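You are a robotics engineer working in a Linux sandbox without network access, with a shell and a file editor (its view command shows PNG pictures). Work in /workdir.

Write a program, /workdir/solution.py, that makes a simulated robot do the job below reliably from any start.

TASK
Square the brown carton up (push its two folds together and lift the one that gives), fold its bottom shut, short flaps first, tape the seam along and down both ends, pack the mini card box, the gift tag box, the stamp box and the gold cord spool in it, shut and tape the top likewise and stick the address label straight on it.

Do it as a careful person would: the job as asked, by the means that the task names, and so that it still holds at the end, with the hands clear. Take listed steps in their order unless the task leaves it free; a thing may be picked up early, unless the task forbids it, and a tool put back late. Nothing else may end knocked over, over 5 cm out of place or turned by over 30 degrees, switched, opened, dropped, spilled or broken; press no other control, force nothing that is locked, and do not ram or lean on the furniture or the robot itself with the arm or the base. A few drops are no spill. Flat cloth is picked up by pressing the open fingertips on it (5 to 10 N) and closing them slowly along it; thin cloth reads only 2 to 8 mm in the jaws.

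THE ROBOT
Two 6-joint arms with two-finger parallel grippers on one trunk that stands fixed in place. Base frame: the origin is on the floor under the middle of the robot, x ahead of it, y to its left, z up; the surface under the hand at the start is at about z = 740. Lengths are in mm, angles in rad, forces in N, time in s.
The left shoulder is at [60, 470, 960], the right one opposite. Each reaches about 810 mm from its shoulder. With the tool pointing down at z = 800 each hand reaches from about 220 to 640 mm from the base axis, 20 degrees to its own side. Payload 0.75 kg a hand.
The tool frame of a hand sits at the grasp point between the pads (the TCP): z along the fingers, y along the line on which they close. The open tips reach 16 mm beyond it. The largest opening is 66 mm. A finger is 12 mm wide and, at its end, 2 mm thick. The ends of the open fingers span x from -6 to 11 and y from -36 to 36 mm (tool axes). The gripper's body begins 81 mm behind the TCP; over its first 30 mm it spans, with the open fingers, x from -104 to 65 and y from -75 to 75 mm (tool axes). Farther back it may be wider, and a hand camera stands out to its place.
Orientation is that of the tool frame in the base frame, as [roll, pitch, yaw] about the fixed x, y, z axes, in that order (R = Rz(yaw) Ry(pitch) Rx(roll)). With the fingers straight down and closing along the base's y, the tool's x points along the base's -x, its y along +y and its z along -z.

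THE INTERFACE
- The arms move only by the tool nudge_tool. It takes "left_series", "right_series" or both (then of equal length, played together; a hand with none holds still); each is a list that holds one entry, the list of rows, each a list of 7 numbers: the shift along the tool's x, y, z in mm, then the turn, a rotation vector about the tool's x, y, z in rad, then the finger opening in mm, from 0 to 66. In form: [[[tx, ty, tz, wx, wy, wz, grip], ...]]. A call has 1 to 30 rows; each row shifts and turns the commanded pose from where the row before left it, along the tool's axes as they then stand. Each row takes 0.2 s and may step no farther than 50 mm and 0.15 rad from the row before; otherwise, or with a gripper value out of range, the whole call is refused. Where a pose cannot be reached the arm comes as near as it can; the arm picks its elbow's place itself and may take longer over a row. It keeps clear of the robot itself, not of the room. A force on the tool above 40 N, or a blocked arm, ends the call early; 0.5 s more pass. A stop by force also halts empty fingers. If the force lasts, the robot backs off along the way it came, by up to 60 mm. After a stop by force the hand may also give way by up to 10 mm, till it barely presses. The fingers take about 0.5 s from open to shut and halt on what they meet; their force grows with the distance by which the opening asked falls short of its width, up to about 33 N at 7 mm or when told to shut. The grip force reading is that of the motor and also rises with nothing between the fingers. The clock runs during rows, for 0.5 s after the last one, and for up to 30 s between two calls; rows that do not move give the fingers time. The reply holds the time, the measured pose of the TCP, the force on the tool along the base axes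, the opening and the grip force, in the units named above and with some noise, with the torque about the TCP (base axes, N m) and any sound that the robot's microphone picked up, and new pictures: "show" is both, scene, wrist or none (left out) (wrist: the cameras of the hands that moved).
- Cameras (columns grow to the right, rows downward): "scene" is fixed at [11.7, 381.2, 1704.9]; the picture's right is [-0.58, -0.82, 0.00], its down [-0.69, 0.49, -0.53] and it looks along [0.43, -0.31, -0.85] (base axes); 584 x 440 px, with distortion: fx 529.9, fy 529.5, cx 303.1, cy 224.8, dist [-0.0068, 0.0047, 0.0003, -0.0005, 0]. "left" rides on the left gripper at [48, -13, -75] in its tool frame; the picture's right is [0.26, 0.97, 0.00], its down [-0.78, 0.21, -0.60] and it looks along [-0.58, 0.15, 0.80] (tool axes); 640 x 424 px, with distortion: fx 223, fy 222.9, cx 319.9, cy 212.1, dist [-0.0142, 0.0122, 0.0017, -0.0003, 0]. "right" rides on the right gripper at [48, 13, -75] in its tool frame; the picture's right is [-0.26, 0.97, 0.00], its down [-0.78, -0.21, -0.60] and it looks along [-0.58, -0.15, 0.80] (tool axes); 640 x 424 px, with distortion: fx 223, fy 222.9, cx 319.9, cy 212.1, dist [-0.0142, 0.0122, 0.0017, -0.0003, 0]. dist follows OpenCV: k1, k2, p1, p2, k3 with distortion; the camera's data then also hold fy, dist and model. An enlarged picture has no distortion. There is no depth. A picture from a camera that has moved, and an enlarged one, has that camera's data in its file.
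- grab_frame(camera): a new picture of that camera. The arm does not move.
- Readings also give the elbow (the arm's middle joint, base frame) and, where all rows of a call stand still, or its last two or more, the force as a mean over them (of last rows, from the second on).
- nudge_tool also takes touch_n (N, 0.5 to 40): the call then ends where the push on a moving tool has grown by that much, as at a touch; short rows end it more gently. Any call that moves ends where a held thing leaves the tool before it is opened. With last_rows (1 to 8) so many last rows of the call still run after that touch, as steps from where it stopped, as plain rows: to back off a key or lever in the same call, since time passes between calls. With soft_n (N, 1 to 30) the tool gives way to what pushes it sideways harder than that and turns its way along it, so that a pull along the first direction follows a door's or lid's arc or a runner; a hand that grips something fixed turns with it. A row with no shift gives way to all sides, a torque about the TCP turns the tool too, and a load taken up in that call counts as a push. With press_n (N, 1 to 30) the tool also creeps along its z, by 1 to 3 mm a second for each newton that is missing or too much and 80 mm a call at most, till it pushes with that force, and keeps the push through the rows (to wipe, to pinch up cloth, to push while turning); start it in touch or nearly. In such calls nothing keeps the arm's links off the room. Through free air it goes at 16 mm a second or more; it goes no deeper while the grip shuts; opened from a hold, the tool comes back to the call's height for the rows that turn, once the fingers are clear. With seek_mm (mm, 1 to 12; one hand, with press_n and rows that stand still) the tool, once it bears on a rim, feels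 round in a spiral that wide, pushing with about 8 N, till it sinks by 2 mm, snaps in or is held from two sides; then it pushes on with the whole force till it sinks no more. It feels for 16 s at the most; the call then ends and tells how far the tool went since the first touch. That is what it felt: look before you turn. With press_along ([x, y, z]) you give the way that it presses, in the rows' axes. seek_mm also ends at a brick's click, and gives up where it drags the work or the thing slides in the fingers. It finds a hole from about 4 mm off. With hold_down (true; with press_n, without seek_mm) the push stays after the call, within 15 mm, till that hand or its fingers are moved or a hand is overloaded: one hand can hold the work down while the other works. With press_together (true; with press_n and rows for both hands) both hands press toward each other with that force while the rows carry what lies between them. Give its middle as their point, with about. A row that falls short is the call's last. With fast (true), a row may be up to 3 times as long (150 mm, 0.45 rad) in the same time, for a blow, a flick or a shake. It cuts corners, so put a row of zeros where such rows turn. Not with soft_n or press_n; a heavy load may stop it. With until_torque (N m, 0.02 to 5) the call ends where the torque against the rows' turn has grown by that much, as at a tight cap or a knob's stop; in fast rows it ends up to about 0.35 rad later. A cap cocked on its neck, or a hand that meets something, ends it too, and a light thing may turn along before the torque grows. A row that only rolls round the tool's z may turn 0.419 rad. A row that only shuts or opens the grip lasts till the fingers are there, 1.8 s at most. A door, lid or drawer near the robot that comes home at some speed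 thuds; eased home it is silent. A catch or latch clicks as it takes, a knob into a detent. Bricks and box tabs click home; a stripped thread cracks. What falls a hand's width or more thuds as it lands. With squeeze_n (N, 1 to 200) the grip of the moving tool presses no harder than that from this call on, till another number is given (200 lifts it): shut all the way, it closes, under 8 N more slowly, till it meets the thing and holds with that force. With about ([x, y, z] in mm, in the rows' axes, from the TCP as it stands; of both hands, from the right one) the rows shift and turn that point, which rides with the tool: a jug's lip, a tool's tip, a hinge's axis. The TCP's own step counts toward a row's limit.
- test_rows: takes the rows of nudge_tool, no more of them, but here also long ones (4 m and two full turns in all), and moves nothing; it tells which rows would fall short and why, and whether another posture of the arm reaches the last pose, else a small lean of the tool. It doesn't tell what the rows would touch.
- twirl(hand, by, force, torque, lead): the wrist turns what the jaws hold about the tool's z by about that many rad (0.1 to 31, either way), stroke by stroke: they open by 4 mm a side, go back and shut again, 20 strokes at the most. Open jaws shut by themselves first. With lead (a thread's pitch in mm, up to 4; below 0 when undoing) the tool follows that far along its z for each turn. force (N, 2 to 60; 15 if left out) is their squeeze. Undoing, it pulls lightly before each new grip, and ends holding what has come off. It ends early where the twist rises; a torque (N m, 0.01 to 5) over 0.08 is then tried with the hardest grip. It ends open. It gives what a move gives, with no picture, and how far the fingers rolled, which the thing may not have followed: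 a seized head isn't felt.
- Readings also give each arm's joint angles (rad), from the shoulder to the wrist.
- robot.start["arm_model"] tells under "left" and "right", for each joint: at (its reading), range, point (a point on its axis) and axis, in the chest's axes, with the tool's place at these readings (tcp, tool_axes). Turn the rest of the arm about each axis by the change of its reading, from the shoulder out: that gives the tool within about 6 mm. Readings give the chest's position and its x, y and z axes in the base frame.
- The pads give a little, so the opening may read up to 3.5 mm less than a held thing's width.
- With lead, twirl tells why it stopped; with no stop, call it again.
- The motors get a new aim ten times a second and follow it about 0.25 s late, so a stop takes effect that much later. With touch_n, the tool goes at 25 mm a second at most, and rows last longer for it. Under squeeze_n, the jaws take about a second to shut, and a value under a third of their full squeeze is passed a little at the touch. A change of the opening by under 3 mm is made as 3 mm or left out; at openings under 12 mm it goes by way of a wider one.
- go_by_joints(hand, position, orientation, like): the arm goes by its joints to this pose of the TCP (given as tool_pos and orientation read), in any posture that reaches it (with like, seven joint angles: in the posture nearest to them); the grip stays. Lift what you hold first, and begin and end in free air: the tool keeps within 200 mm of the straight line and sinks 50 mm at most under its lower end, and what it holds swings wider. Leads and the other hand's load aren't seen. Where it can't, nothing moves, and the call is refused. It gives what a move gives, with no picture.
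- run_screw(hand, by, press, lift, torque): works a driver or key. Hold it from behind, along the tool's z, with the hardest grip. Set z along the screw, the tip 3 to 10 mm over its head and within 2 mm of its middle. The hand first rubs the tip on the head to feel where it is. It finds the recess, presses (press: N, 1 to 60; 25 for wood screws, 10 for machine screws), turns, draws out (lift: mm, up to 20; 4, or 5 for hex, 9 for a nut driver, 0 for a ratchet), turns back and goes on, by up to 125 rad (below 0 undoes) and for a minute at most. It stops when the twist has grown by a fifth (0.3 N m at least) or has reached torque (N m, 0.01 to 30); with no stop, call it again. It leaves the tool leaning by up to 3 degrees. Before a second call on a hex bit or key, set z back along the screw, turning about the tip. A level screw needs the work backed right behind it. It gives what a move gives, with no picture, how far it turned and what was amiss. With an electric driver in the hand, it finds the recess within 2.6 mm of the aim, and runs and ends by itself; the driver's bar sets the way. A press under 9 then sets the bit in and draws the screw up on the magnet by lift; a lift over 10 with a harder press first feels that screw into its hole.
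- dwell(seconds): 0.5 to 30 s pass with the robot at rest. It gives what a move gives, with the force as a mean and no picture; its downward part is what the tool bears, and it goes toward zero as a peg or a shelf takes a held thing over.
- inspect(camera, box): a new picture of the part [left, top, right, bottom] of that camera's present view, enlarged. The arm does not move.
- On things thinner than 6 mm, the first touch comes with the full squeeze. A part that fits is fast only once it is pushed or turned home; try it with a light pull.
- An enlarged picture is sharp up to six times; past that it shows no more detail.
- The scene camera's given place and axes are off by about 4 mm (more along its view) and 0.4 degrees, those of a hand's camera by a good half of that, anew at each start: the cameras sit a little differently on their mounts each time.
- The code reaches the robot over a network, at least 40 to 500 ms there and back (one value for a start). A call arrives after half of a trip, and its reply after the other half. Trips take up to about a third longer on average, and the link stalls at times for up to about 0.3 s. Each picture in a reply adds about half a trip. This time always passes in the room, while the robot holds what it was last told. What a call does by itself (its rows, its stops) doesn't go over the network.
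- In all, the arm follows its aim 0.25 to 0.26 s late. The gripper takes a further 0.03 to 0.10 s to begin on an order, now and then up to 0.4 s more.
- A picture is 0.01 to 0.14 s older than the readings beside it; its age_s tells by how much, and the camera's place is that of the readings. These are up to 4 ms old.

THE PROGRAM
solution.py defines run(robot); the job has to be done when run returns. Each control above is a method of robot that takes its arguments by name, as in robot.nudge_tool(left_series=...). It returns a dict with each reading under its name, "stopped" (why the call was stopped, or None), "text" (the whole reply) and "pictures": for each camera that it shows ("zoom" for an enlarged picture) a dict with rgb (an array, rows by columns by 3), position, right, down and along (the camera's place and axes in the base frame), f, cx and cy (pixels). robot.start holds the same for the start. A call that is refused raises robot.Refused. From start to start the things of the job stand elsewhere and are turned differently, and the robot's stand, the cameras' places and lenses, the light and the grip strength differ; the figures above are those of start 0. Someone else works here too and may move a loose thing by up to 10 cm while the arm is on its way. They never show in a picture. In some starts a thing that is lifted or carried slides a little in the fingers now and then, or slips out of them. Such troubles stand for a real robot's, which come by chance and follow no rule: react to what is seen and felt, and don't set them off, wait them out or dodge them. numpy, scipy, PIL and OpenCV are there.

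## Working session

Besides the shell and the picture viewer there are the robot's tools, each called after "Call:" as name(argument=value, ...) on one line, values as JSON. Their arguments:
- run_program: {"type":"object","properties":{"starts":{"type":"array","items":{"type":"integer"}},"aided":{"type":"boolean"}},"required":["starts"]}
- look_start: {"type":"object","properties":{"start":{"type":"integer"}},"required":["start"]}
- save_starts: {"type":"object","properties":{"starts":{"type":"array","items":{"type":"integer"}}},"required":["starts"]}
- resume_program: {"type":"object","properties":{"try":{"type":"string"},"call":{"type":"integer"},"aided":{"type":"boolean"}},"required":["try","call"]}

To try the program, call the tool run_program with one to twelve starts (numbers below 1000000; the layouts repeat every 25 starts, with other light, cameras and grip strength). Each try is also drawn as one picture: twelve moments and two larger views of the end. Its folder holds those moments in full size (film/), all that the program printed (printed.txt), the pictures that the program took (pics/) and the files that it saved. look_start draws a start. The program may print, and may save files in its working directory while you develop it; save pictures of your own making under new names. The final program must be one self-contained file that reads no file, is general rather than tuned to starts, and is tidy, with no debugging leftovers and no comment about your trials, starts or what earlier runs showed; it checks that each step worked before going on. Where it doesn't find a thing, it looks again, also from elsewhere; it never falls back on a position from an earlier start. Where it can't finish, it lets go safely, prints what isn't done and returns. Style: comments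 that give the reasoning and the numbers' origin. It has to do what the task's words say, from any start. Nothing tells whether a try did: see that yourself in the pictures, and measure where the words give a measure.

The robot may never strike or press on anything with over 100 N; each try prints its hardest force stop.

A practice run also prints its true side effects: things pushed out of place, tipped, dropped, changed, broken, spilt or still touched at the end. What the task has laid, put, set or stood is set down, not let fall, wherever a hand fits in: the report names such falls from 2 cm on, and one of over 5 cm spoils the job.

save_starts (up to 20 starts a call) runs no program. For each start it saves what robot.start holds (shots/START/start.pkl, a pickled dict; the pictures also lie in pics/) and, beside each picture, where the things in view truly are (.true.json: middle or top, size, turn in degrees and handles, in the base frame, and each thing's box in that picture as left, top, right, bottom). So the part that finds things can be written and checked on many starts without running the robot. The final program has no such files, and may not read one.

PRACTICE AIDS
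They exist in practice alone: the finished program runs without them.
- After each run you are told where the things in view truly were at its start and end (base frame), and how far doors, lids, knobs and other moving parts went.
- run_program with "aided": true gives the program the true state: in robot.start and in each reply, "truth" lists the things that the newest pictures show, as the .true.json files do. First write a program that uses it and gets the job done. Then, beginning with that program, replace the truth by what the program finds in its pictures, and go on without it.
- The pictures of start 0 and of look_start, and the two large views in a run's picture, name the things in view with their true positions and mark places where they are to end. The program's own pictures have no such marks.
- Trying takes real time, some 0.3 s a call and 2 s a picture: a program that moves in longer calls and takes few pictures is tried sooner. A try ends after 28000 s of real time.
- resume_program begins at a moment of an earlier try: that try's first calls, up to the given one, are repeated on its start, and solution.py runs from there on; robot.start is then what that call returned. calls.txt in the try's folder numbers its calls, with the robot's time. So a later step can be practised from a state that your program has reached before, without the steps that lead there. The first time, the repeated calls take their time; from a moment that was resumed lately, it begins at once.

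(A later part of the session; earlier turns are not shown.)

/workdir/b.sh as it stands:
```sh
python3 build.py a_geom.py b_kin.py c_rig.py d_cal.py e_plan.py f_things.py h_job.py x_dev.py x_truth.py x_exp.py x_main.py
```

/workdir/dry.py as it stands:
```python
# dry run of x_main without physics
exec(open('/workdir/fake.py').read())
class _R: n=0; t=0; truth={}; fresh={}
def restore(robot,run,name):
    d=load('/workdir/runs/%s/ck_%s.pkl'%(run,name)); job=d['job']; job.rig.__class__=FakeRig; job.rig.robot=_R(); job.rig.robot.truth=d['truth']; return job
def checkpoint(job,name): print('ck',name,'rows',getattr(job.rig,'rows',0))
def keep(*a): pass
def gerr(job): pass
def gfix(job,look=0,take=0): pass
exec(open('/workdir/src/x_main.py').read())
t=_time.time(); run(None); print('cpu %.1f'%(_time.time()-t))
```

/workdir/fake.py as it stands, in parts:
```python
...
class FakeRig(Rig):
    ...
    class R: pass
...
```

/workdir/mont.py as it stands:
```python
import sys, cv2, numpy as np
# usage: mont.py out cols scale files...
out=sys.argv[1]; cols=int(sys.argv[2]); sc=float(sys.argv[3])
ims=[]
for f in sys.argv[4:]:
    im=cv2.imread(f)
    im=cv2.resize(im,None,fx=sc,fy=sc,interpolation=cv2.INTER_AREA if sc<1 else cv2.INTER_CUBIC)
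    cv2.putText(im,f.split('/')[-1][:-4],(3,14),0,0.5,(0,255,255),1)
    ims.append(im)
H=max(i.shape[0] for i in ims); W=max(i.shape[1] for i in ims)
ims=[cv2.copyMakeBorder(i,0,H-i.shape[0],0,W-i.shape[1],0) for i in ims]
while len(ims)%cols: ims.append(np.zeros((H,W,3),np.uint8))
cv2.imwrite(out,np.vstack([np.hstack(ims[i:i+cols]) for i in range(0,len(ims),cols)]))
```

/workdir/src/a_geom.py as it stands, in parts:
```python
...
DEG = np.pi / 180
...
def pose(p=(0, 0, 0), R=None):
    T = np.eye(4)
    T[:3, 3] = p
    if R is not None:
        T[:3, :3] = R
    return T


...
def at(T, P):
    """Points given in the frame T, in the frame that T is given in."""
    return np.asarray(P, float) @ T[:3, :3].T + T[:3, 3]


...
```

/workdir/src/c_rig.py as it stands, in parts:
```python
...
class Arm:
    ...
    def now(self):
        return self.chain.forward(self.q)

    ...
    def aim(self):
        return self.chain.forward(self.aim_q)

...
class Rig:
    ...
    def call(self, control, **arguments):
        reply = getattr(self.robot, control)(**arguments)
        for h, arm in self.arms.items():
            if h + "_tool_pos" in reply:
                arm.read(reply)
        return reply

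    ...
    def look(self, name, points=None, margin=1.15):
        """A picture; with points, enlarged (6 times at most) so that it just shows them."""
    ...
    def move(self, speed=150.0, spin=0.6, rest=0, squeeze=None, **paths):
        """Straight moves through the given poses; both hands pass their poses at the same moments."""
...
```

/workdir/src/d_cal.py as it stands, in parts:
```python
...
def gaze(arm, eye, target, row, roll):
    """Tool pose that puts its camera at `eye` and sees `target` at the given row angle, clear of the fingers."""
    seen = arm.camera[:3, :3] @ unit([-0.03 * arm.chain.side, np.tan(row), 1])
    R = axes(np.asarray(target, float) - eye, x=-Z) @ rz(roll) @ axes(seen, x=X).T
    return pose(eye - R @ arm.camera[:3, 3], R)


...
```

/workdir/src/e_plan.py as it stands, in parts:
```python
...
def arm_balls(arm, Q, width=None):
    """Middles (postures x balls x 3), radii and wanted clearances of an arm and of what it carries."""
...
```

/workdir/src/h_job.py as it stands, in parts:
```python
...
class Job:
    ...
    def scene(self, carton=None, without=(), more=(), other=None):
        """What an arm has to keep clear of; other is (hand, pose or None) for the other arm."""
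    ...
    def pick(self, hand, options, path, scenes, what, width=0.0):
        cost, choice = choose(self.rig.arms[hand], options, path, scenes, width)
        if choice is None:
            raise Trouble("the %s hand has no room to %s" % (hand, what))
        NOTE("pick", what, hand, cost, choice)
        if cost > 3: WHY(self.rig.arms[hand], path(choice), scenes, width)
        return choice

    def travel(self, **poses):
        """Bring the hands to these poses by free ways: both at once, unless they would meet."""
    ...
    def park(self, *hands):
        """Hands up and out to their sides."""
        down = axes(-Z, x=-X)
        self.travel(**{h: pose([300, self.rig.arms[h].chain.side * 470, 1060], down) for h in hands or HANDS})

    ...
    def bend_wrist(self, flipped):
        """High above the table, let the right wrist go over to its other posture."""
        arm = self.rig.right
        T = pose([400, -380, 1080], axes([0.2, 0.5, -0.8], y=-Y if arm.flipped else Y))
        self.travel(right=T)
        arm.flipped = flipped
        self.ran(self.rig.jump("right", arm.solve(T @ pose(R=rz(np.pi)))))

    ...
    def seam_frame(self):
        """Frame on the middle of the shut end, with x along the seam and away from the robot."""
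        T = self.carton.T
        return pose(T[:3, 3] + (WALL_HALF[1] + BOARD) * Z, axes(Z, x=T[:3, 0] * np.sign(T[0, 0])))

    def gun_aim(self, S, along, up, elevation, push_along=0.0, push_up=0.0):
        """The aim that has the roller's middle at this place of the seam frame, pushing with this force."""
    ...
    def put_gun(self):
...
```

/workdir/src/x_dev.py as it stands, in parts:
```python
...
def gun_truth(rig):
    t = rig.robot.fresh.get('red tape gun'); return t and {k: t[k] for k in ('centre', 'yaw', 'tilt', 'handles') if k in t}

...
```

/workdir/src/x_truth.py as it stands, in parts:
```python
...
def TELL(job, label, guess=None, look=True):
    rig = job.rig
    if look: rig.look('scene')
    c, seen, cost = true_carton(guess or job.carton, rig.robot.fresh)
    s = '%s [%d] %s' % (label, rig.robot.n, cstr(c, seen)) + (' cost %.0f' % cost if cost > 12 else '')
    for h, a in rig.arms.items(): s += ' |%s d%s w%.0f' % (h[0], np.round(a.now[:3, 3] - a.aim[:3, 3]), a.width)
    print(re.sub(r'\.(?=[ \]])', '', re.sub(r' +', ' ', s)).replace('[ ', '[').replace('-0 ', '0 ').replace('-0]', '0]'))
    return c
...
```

Call:
resume_program(try="042_start10", call=205, aided=true)

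```text
start 10: the program ran to its end; ended at 426 s after 37 calls; force stops 0; side effects: swap gun is still touched; swap back bottom is still touched; picture: runs/043_start10/film.png
truly, at the start (base frame, mm): brown carton middle [498.0, 40.0, 742.0], turned -90.0 degrees; mini card box middle [588.0, 295.0, 761.0], turned -88.0 degrees; brown carton inside top [453.0, 40.0, 823.0], turned -90.0 degrees; gift tag box middle [498.0, 290.0, 758.0], turned -93.0 degrees; stamp box middle [410.0, 338.0, 759.0], turned -86.0 degrees; gold cord spool middle [410.0, 243.0, 761.0], turned 90.0 degrees; address label middle [447.0, -495.0, 815.0], turned -90.0 degrees; goods tray middle [498.0, 295.0, 745.0], turned -90.0 degrees; brown carton back bottom flap middle [407.0, -120.0, 751.0], turned to 0.0 degrees (shut 90.0, open 0.0); brown carton right bottom flap middle [411.0, -150.0, 745.0], turned to -0.0 degrees (shut 90.0, open 0.0); brown carton front bottom flap middle [407.0, 40.0, 742.0], turned to 0.0 degrees (shut 90.0, open 0.0); brown carton left bottom flap middle [411.0, 70.0, 748.0], turned to 0.0 degrees (shut 90.0, open 0.0); brown carton back wall middle [498.0, -120.0, 751.0], turned to 178.0 degrees (shut 90.0, open 0.0); brown carton right wall middle [498.0, -150.0, 745.0], turned to 2.0 degrees (shut 90.0, open 0.0); brown carton left wall middle [498.0, 70.0, 748.0], turned to 2.0 degrees (shut 90.0, open 0.0); brown carton back top flap middle [589.0, -120.0, 751.0], turned to 0.0 degrees (shut 90.0, open 0.0)
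truly, at the end (base frame, mm): brown carton middle [388.0, -91.0, 871.0], turned -35.0 degrees; mini card box middle [588.0, 295.0, 761.0], turned -88.0 degrees; brown carton inside top [435.0, -24.0, 916.0], turned -35.0 degrees; gift tag box middle [498.0, 290.0, 758.0], turned -93.0 degrees; gold cord spool middle [410.0, 243.0, 761.0], turned 90.0 degrees; address label middle [447.0, -495.0, 815.0], turned -90.0 degrees; brown carton back bottom flap middle [453.0, 14.0, 922.0], turned to 90.3 degrees (shut 90.0, open 0.0); brown carton back wall middle [477.0, 47.0, 871.0], turned to 87.8 degrees (shut 90.0, open 0.0); red tape gun middle [296.0, 84.0, 1071.0], turned -36.0 degrees; brown carton right bottom flap middle [490.0, -64.0, 918.0], turned to 90.0 degrees (shut 90.0, open 0.0); brown carton front bottom flap middle [411.0, -57.0, 922.0], turned to 90.3 degrees (shut 90.0, open 0.0); brown carton left bottom flap middle [375.0, 20.0, 918.0], turned to 90.1 degrees (shut 90.0, open 0.0); brown carton right wall middle [524.0, -86.0, 871.0], turned to 92.2 degrees (shut 90.0, open 0.0); brown carton left wall middle [341.0, 43.0, 871.0], turned to 92.2 degrees (shut 90.0, open 0.0); brown carton right top flap middle [524.0, -86.0, 784.0], turned to 0.0 degrees (shut 90.0, open 0.0); brown carton left top flap middle [341.0, 43.0, 784.0], turned to -0.0 degrees (shut 90.0, open 0.0)
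truly, parts that move: brown carton back bottom flap turns from 90 (shut) to 0 (open) degrees: 0 at the start, 0 to 90.3 on the way, 90.3 at the end; brown carton right bottom flap turns from 90 (shut) to 0 (open) degrees: -0 at the start, -0 to 90 on the way, 90 at the end; brown carton front bottom flap turns from 90 (shut) to 0 (open) degrees: 0 at the start, 0 to 90.3 on the way, 90.3 at the end; brown carton left bottom flap turns from 90 (shut) to 0 (open) degrees: 0 at the start, 0 to 90.3 on the way, 90.1 at the end; brown carton back wall turns from 90 (shut) to 0 (open) degrees: 178 at the start, 87.7 to 178 on the way, 87.8 at the end; brown carton right wall turns from 90 (shut) to 0 (open) degrees: 2 at the start, 2 to 92.3 on the way, 92.2 at the end; brown carton left wall turns from 90 (shut) to 0 (open) degrees: 2 at the start, 2 to 92.3 on the way, 92.2 at the end; brown carton back top flap turns from 90 (shut) to 0 (open) degrees: 0 at the start, 0 to 0 on the way, 0 at the end
1 871] hd -36 up[0 0 57] skew 92 F0[90,90,90,90] F1[0,?,0,4] |l d[4 -6 31] w0 |r d[6 -2 20] w22
      gun t405 [11. -3. -3.] swivel -2.1 pry 2.8 roller [-94.   2.  66.] axis [ -1. -57.   1.] elev 49 F [-0.6 -8.9  0.4]
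== checkpoint edge at call 221, t=404.8
(-140, -10, 30) gap 117 [223] K[431 -21 871] hd -36 up[0 0 57] skew 92 F0[90,90,90,90] F1[0,?,?,?] |l d[4 -6 31] w0 |r d[3 -2 6] w22
      gun t409 [11. -4. -4.] swivel -2.2 pry 1.4 roller [-129.    2.   51.] axis [ -2. -57.   0.] elev 29 F [ 0.  -6.  -1.3]
   [call 224] heard: rip, snap
(-125, -10, 30, 5) gap 72 [225] K[433 -22 871] hd -35 up[0 0 57] skew 92 F0[90,90,90,90] F1[0,?,?,?] |l d[5 -6 31] w0 |r d[8 -2 6] w23
      gun t411 [12. -3. -4.] swivel -1.9 pry -5.2 roller [-72.   3.  71.] axis [ -5. -57.  -1.] elev 22 F [ 1.6 -0.9 -0.7]
   [call 226] heard: rip
(-125, -50, 30, 5) gap 79 [227] K[433 -22 871] hd -35 up[0 0 57] skew 92 F0[90,90,90,90] F1[0,?,?,?] |l d[5 -6 31] w0 |r d[4 0 17] w22
      gun t414 [11. -2. -4.] swivel -1.9 pry 2.1 roller [-64.   5.  68.] axis [ -4. -57.  -2.] elev 14 F [-0.3  3.1  3.4]
== checkpoint down at call 228, t=413.7
(-125.0, -50, 45, 5) gap 58 [230] K[433 -22 871] hd -35 up[0 0 57] skew 92 F0[90,90,90,90] F1[0,?,?,?] |l d[5 -6 31] w0 |r d[-2 1 13] w22
      gun t416 [10. -3. -3.] swivel -2.1 pry 3.5 roller [-50.   4.  68.] axis [ -4. -57.  -1.] elev 23 F [ 1.7 11.7 -2.3]
   [call 231] heard: rip
(-126.6, -50, 55, 5) gap 42 [232] K[433 -22 871] hd -35 up[0 0 57] skew 92 F0[90,90,90,90] F1[0,?,?,?] |l d[5 -6 31] w0 |r d[-3 1 17] w22
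      gun t418 [10. -2. -3.] swivel -2.4 pry 3.3 roller [-40.   6.  67.] axis [ -3. -57.  -2.] elev 32 F [ 0.6 11.  -0.8]
(-130.6, -50, 65, 5) gap 32 [234] K[433 -22 871] hd -35 up[0 0 57] skew 92 F0[90,90,90,90] F1[0,?,?,?] |l d[5 -6 31] w0 |r d[-4 0 24] w22
      gun t420 [10. -1. -3.] swivel -1.6 pry 3.6 roller [-33.   6.  66.] axis [ -3. -57.  -2.] elev 40 F [1.6 9.7 2.5]
   [call 235] heard: rip
(-134.6, -50, 75, 5) gap 24 [236] K[433 -22 871] hd -35 up[0 0 57] skew 92 F0[90,90,90,90] F1[0,?,?,?] |l d[5 -6 31] w0 |r d[-5 0 35] w22
      gun t422 [11. -3. -2.] swivel -0.4 pry 6.1 roller [-27.   5.  66.] axis [ -3. -57.  -2.] elev 48 F [1.  8.  6.5]
   [call 238] heard: rip, rip
(-160, -40, 60) gap 72 [239] K[433 -22 871] hd -35 up[0 0 57] skew 92 F0[90,90,90,90] F1[0,?,?,?] |l d[5 -6 31] w0 |r d[6 -2 28] w25
      gun t425 [ 9. -2. -4.] swivel -1.1 pry 13.8 roller [-105.    8.   65.] axis [ -2. -57.  -1.] elev 45 F [ 0.7 -9.1  5.1]
```

```bash
cd /workdir && sed 's/hd.*F0/F0/; s/ F1[^|]*//; s/ F \[.*//' runs/043_start10/printed.txt | head -18; python3 mont.py v/m.png 3 0.7 $(ls runs/043_start10/pics/*zoom.png | sort | tail -4)  $(ls runs/043_start10/film/* | tail -2)
```

```text
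   [call 208] heard: rip
(125, -45, 108, -4) gap 168 [209] K[431 -23 871] F0[90,90,90,90]|l d[8 -5 30] w36 |r d[13 -21 -3] w23
      gun t382 [ 9. -6.  1.] swivel -4.6 pry 9.4 roller [130.   2.   2.] axis [ -1. -57.  -1.] elev 107
(125, -45, 108, -5.5) gap 150 [211] K[430 -23 871] F0[90,90,90,90]|l d[8 -5 30] w36 |r d[15 -25 -2] w26
      gun t383 [11. -4.  1.] swivel -4.9 pry 17.0 roller [130.   2.  -1.] axis [ -0. -57.  -1.] elev 106
   [call 212] heard: rip
(125, -8, 108, -5.5) gap 153 [213] K[430 -23 871] F0[90,90,90,90]|l d[8 -5 30] w36 |r d[16 -22 -5] w26
      gun t385 [12. -4.  1.] swivel -3.8 pry 17.1 roller [129.   1.  32.] axis [  0. -57.   0.] elev 106
(102, 19, 100) gap 150 [215] K[430 -23 871] F0[90,90,90,90]|l d[8 -5 30] w36 |r d[1 1 -3] w22
      gun t388 [12. -6.  1.] swivel -4.4 pry 2.9 roller [106.   4.  62.] axis [  0. -57.  -1.] elev 98
   [call 217] heard: rip, rip, rip
   pick hold left 0.55 z[-0.08 -0.66 -0.74] y[-0.37  0.71 -0.6 ]
   [call 220] heard: rip, rip, rip, rip
(-108, 12, 50, 0, -7) gap 59 [221] K[431 -21 871] F0[90,90,90,90]|l d[4 -6 31] w0 |r d[6 -2 20] w22
      gun t405 [11. -3. -3.] swivel -2.1 pry 2.8 roller [-94.   2.  66.] axis [ -1. -57.   1.] elev 49
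== checkpoint edge at call 221, t=404.8
(-140, -10, 30) gap 117 [223] K[431 -21 871] F0[90,90,90,90]|l d[4 -6 31] w0 |r d[3 -2 6] w22
      gun t409 [11. -4. -4.] swivel -2.2 pry 1.4 roller [-129.    2.   51.] axis [ -2. -57.   0.] elev 29
```

View /workdir/v/m.png

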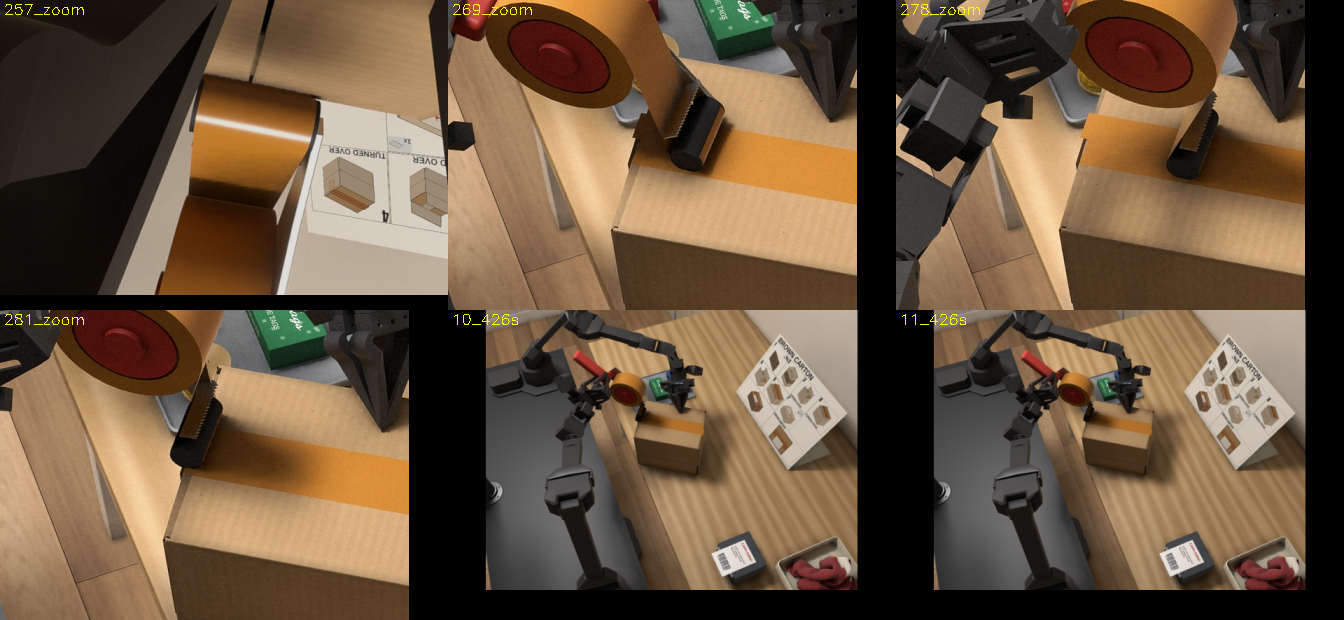

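```bash
cd /workdir && cat > src/x_main.py <<'E'
def run(robot):
    job=restore(robot,'043_start10','edge'); rig=job.rig; L,R=rig.left,rig.right
    S=job.seam_frame()
    def go(*w,speed=40,look=True):
        rig.move(right=[job.gun_aim(S,*p) for p in w],speed=speed,rest=1)
        if not look: return
        a,b=arm_balls(L,L.q),arm_balls(R,R.q,22); d=(cdist(a[0][0],b[0][0])-a[1][:,None]-b[1]).min()
        rig.look('scene'); print(w[-1],'gap %.0f'%d,np.round(R.now[:3,3]-R.aim[:3,3])); gfix(job,False,False)
    zoom=lambda s: rig.look('scene',[at(S,[s,0,-20])+d for d in (-60,60)])
    go((-122,12,45,0,-5),(-145,10,35),(-145,-10,30),(-138,-38,30)); zoom(-100)
    go((-125,-38,30,2.5)); go((-125,-38,30,5))
    go((-125,-52,30,5)); zoom(-100)
    checkpoint(job,'down')
    for e in (45,55,65,75): go((-125-max(0,e-51)*.4,-52,e,5))
    zoom(-100)
    go((-170,-50,60)); zoom(-100); rig.look('right'); rig.look('scene')
E
sh b.sh; python3 dry.py >/dev/null
```

```text
(no output)
```

Call:
resume_program(try="043_start10", call=221, aided=true)

```text
start 10: the program ran to its end; ended at 426 s after 24 calls; force stops 0; side effects: swap gun is still touched; swap back bottom is still touched; picture: runs/044_start10/film.png
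truly, at the start (base frame, mm): brown carton middle [498.0, 40.0, 742.0], turned -90.0 degrees; mini card box middle [588.0, 295.0, 761.0], turned -88.0 degrees; brown carton inside top [453.0, 40.0, 823.0], turned -90.0 degrees; gift tag box middle [498.0, 290.0, 758.0], turned -93.0 degrees; stamp box middle [410.0, 338.0, 759.0], turned -86.0 degrees; gold cord spool middle [410.0, 243.0, 761.0], turned 90.0 degrees; address label middle [447.0, -495.0, 815.0], turned -90.0 degrees; goods tray middle [498.0, 295.0, 745.0], turned -90.0 degrees; brown carton back bottom flap middle [407.0, -120.0, 751.0], turned to 0.0 degrees (shut 90.0, open 0.0); brown carton right bottom flap middle [411.0, -150.0, 745.0], turned to -0.0 degrees (shut 90.0, open 0.0); brown carton front bottom flap middle [407.0, 40.0, 742.0], turned to 0.0 degrees (shut 90.0, open 0.0); brown carton left bottom flap middle [411.0, 70.0, 748.0], turned to 0.0 degrees (shut 90.0, open 0.0); brown carton back wall middle [498.0, -120.0, 751.0], turned to 178.0 degrees (shut 90.0, open 0.0); brown carton right wall middle [498.0, -150.0, 745.0], turned to 2.0 degrees (shut 90.0, open 0.0); brown carton left wall middle [498.0, 70.0, 748.0], turned to 2.0 degrees (shut 90.0, open 0.0); brown carton back top flap middle [589.0, -120.0, 751.0], turned to 0.0 degrees (shut 90.0, open 0.0)
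truly, at the end (base frame, mm): brown carton middle [388.0, -90.0, 871.0], turned -35.0 degrees; mini card box middle [588.0, 295.0, 761.0], turned -88.0 degrees; brown carton inside top [435.0, -23.0, 916.0], turned -35.0 degrees; gift tag box middle [498.0, 290.0, 758.0], turned -93.0 degrees; stamp box middle [410.0, 338.0, 759.0], turned -86.0 degrees; gold cord spool middle [410.0, 243.0, 761.0], turned 90.0 degrees; address label middle [447.0, -495.0, 815.0], turned -90.0 degrees; brown carton back bottom flap middle [454.0, 14.0, 922.0], turned to 90.3 degrees (shut 90.0, open 0.0); brown carton back wall middle [477.0, 47.0, 871.0], turned to 87.8 degrees (shut 90.0, open 0.0); brown carton right bottom flap middle [490.0, -64.0, 918.0], turned to 90.0 degrees (shut 90.0, open 0.0); red tape gun middle [275.0, 98.0, 1014.0], turned -36.0 degrees; brown carton front bottom flap middle [411.0, -57.0, 922.0], turned to 90.3 degrees (shut 90.0, open 0.0); brown carton left bottom flap middle [375.0, 21.0, 918.0], turned to 90.1 degrees (shut 90.0, open 0.0); brown carton right wall middle [524.0, -86.0, 871.0], turned to 92.2 degrees (shut 90.0, open 0.0); brown carton left wall middle [341.0, 44.0, 871.0], turned to 92.2 degrees (shut 90.0, open 0.0); brown carton right top flap middle [524.0, -86.0, 784.0], turned to 0.0 degrees (shut 90.0, open 0.0)
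truly, parts that move: brown carton back bottom flap turns from 90 (shut) to 0 (open) degrees: 0 at the start, 0 to 90.3 on the way, 90.3 at the end; brown carton right bottom flap turns from 90 (shut) to 0 (open) degrees: -0 at the start, -0 to 90 on the way, 90 at the end; brown carton front bottom flap turns from 90 (shut) to 0 (open) degrees: 0 at the start, 0 to 90.3 on the way, 90.3 at the end; brown carton left bottom flap turns from 90 (shut) to 0 (open) degrees: 0 at the start, 0 to 90.3 on the way, 90.1 at the end; brown carton back wall turns from 90 (shut) to 0 (open) degrees: 178 at the start, 87.8 to 178 on the way, 87.8 at the end; brown carton right wall turns from 90 (shut) to 0 (open) degrees: 2 at the start, 2 to 92.2 on the way, 92.2 at the end; brown carton left wall turns from 90 (shut) to 0 (open) degrees: 2 at the start, 2 to 92.2 on the way, 92.2 at the end; brown carton back top flap turns from 90 (shut) to 0 (open) degrees: 0 at the start, 0 to 0 on the way, 0 at the end
(-138, -38, 30) gap 117 [-0. -1.  7.]
      gun t410 [11. -3. -5.] swivel -1.9 pry 1.5 roller [-131.    1.   23.] axis [ -2. -57.   0.] elev 30 F [-0.1  2.1 -0.1]
   [call 225] heard: rip
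(-125, -38, 30, 2.5) gap 113 [-20.   6.   2.]
      gun t412 [11. -3. -5.] swivel -2.7 pry -2.0 roller [-123.    3.   22.] axis [ -0. -57.  -0.] elev 28 F [-2.6 14.2 -8.3]
(-125, -38, 30, 5) gap 112 [-30.   9.   5.]
      gun t413 [12. -4. -4.] swivel -1.5 pry -11.1 roller [-123.   -0.   20.] axis [ -2. -57.  -0.] elev 30 F [-5.   5.9 -3.7]
   [call 229] heard: rip
(-125, -52, 30, 5) gap 113 [-29.   9.   9.]
      gun t414 [13. -5. -4.] swivel -1.7 pry -11.6 roller [-124.    2.    7.] axis [ -1. -57.  -1.] elev 30 F [-4.7  4.8  1. ]
== checkpoint down at call 231, t=414.4
(-125.0, -52, 45, 5) gap 79 [-27.   9.   4.]
      gun t417 [13. -6. -4.] swivel -1.1 pry -15.2 roller [-122.   -2.    2.] axis [ -2. -57.   1.] elev 45 F [-4.  15.7 -8.1]
   [call 234] heard: snap
(-126.6, -52, 55, 5) gap 61 [-30.  12.   4.]
      gun t418 [12. -6. -2.] swivel -1.0 pry -15.4 roller [-125.   -3.    4.] axis [ -1. -57.   1.] elev 53 F [-3.7 16.3 -6.1]
(-130.6, -52, 65, 5) gap 44 [-29.  12.   6.]
      gun t420 [13. -7. -2.] swivel -1.4 pry -15.6 roller [-129.   -1.    4.] axis [ -1. -57.   1.] elev 63 F [-5.3 15.  -4.7]
(-134.6, -52, 75, 5) gap 32 [-29.  14.  13.]
      gun t422 [13. -8. -2.] swivel -1.1 pry -16.0 roller [-136.    0.    9.] axis [ -1. -57.   0.] elev 73 F [-3.5 14.3 -3.3]
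(-170, -50, 60) gap 89 [ 2. -0.  5.]
      gun t426 [16. -6. -4.] swivel -2.5 pry -7.6 roller [-190.    6.   -7.] axis [ -1. -57.   0.] elev 68 F [  0.  -10.9  -3.5]
```

```bash
cd /workdir && python3 mont.py v/m.png 4 0.6 $(ls runs/044_start10/pics/*zoom.png | sort | tail -4)
```

```text
(no output)
```

View /workdir/v/m.png

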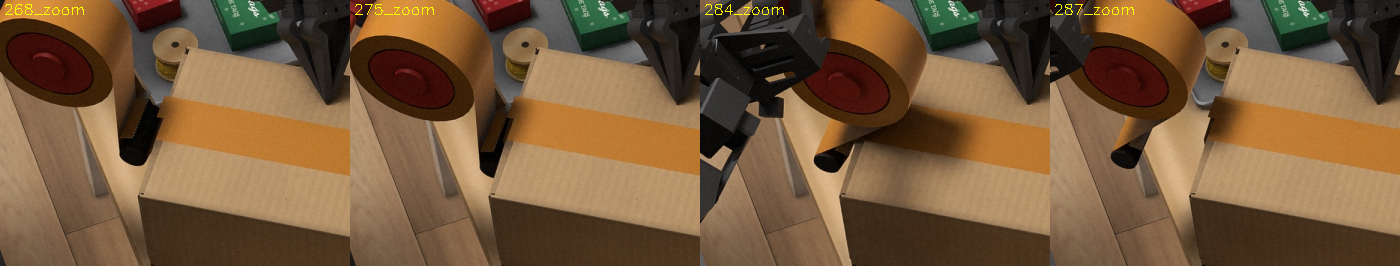

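```bash
cd /workdir
cat > src/x_main.py <<'E'
def run(robot):
    job=restore(robot,'044_start10','down'); rig=job.rig; L,R=rig.left,rig.right
    S=job.seam_frame()
    def go(*w,speed=40): rig.move(right=[job.gun_aim(S,*p) for p in w],speed=speed,rest=1)
    go((-125,-52,45,5),(-128,-52,60,5)); go((-170,-50,55),(-170,60,60))
    rig.move(left=L.now@pose(-60*Z)); job.carton=TELL(job,'taped'); gfix(job)
    job.park('left'); job.put_gun(); job.bend_wrist(False); job.park('right'); job.carton=TELL(job,'put'); print(gun_truth(rig))
    checkpoint(job,'taped')
    for h,s in (('left',-1),('right',1)):
        arm=rig.arms[h]; target=at(S,[s*113,0,-20])
        opts=[(c,(e,roll)) for c,e in [(abs(y)/100+abs(z-60)/100,at(S,[s*250,y,z])) for y in (-120,-60,0,60,120) for z in (60,100,140)] for roll in range(-90,91,30)]
        f=lambda o:[gaze(arm,o[0],target,-20*DEG,o[1]*DEG)]
        job.travel(**{h:f(job.pick(h,opts,f,job.scene(),'look',66.))[0]}); rig.call('dwell',seconds=.5)
        rig.look(h,[target+d for d in (-50,50)]); job.park(h)
E
sh b.sh; python3 dry.py | cut -c1-150
```

```text
   pick take up the tape gun right 5.67 (0,7,45,-15)
       #0 short 7 ball[80 13 15] at[ 560 -374 754] strain 1.2[ 11 33 101 -170 -45 4]
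  jump [  -3.  -11.  105. -147.  -76.  -12.] [ -3. -11. 105.  33.  76. -12.]
None
ck taped rows 183
   pick look left 0.13 ([227.75 123.25 985.23],90)
   pick look right 0.79 ([ 599.21 -216.77  985.23],-90)
cpu 0.2
```

Call:
resume_program(try="044_start10", call=231, aided=true)

```text
start 10: the program ran to its end; ended at 479 s after 22 calls; force stops 0; side effects: none; picture: runs/045_start10/film.png
truly, at the start (base frame, mm): brown carton middle [498.0, 40.0, 742.0], turned -90.0 degrees; mini card box middle [588.0, 295.0, 761.0], turned -88.0 degrees; brown carton inside top [453.0, 40.0, 823.0], turned -90.0 degrees; gift tag box middle [498.0, 290.0, 758.0], turned -93.0 degrees; stamp box middle [410.0, 338.0, 759.0], turned -86.0 degrees; gold cord spool middle [410.0, 243.0, 761.0], turned 90.0 degrees; address label middle [447.0, -495.0, 815.0], turned -90.0 degrees; goods tray middle [498.0, 295.0, 745.0], turned -90.0 degrees; brown carton back bottom flap middle [407.0, -120.0, 751.0], turned to 0.0 degrees (shut 90.0, open 0.0); brown carton right bottom flap middle [411.0, -150.0, 745.0], turned to -0.0 degrees (shut 90.0, open 0.0); brown carton front bottom flap middle [407.0, 40.0, 742.0], turned to 0.0 degrees (shut 90.0, open 0.0); brown carton left bottom flap middle [411.0, 70.0, 748.0], turned to 0.0 degrees (shut 90.0, open 0.0); brown carton back wall middle [498.0, -120.0, 751.0], turned to 178.0 degrees (shut 90.0, open 0.0); brown carton right wall middle [498.0, -150.0, 745.0], turned to 2.0 degrees (shut 90.0, open 0.0); brown carton left wall middle [498.0, 70.0, 748.0], turned to 2.0 degrees (shut 90.0, open 0.0); brown carton back top flap middle [589.0, -120.0, 751.0], turned to 0.0 degrees (shut 90.0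, open 0.0)
truly, at the end (base frame, mm): brown carton middle [386.0, -82.0, 871.0], turned -34.0 degrees; mini card box middle [588.0, 295.0, 761.0], turned -88.0 degrees; brown carton inside top [432.0, -14.0, 916.0], turned -34.0 degrees; gift tag box middle [498.0, 290.0, 758.0], turned -93.0 degrees; stamp box middle [410.0, 338.0, 759.0], turned -86.0 degrees; gold cord spool middle [410.0, 243.0, 761.0], turned 90.0 degrees; address label middle [447.0, -495.0, 815.0], turned -90.0 degrees; label feeder middle [473.0, -495.0, 777.0], turned -90.0 degrees; red tape gun middle [516.0, -334.0, 769.0], turned 8.0 degrees; goods tray middle [498.0, 295.0, 745.0], turned -90.0 degrees
truly, parts that move: brown carton back bottom flap turns from 90 (shut) to 0 (open) degrees: 0 at the start, 0 to 90.3 on the way, 90.3 at the end; brown carton right bottom flap turns from 90 (shut) to 0 (open) degrees: -0 at the start, -0 to 90 on the way, 90 at the end; brown carton front bottom flap turns from 90 (shut) to 0 (open) degrees: 0 at the start, 0 to 90.3 on the way, 90.3 at the end; brown carton left bottom flap turns from 90 (shut) to 0 (open) degrees: 0 at the start, 0 to 90.3 on the way, 90 at the end; brown carton back wall turns from 90 (shut) to 0 (open) degrees: 178 at the start, 87.8 to 178 on the way, 87.8 at the end; brown carton right wall turns from 90 (shut) to 0 (open) degrees: 2 at the start, 2 to 92.2 on the way, 92.2 at the end; brown carton left wall turns from 90 (shut) to 0 (open) degrees: 2 at the start, 2 to 92.2 on the way, 92.2 at the end; brown carton back top flap turns from 90 (shut) to 0 (open) degrees: 0 at the start, 0 to 0 on the way, 0 at the end
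   [call 232] heard: snap
taped [235] K[429 -12 871] hd -34 up[0 0 57] skew 92 F0[90,90,90,90] F1[0,?,?,?] |l d[-1 0 -1] w0 |r d[0 2 -1] w24
      gun t425 [16. -7. -3.] swivel -2.0 pry -7.3 roller [-184.   -2.   96.] axis [ -2. -57.   1.] elev 68 F [-0.1  1.8 -9.4]
   pick take up the tape gun right 5.67 (0,7,45,-15)
       #0 short 7 ball[80 13 15] at[ 560 -374 754] strain 1.2[ 11 33 101 -170 -45 4]
put [245] K[429 -13 871] hd -34 up[0 0 57] skew 92 F0[?,?,?,?] F1[?,?,?,?] |l d[-2 0 0] w0 |r d[1 0 2] w44
{'centre': [516.0, -334.0, 769.0], 'yaw': 8.0, 'tilt': 0, 'handles': [[426.0, -365.0, 769.0]]}
== checkpoint taped at call 245, t=454.4
   pick look left 0.13 ([227.75 123.25 985.23],90)
   pick look right 0.79 ([ 599.21 -216.77  985.23],-90)
```

```bash
cd /workdir && python3 mont.py v/m.png 2 1 $(ls runs/045_start10/pics/*zoom.png | sort | tail -2)
```

```text
(no output)
```

View /workdir/v/m.png

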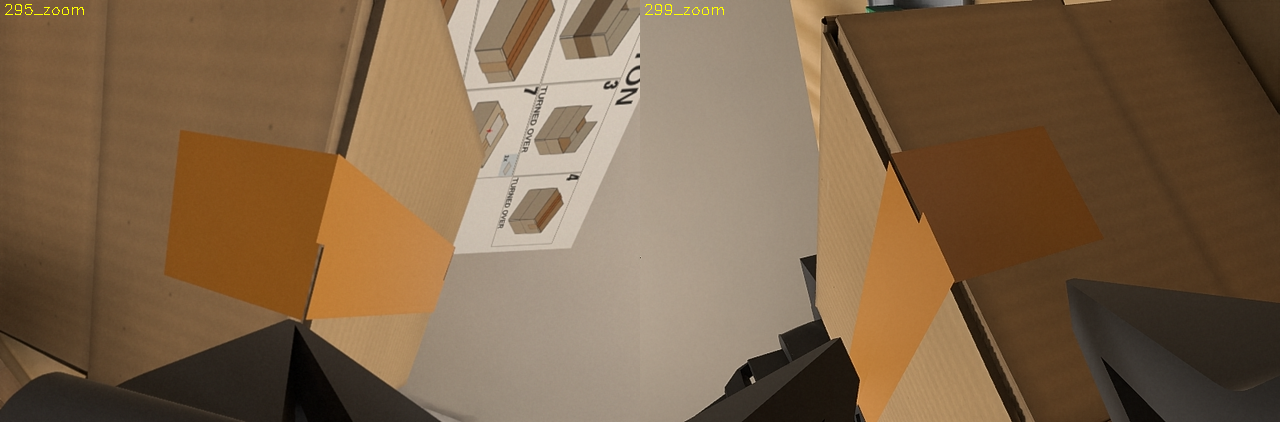

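```bash
cd /workdir && cat b.sh && wc -l src/* && ls runs | tail -5
```

```text
python3 build.py a_geom.py b_kin.py c_rig.py d_cal.py e_plan.py f_things.py h_job.py x_dev.py x_truth.py x_exp.py x_main.py
  105 src/a_geom.py
   89 src/b_kin.py
  258 src/c_rig.py
  165 src/d_cal.py
  168 src/e_plan.py
   99 src/f_things.py
  400 src/h_job.py
   34 src/x_cal.py
   75 src/x_dev.py
   19 src/x_exp.py
   14 src/x_main.py
   32 src/x_sag.py
   63 src/x_truth.py
 1521 total
041_start10
042_start10
043_start10
044_start10
045_start10
```

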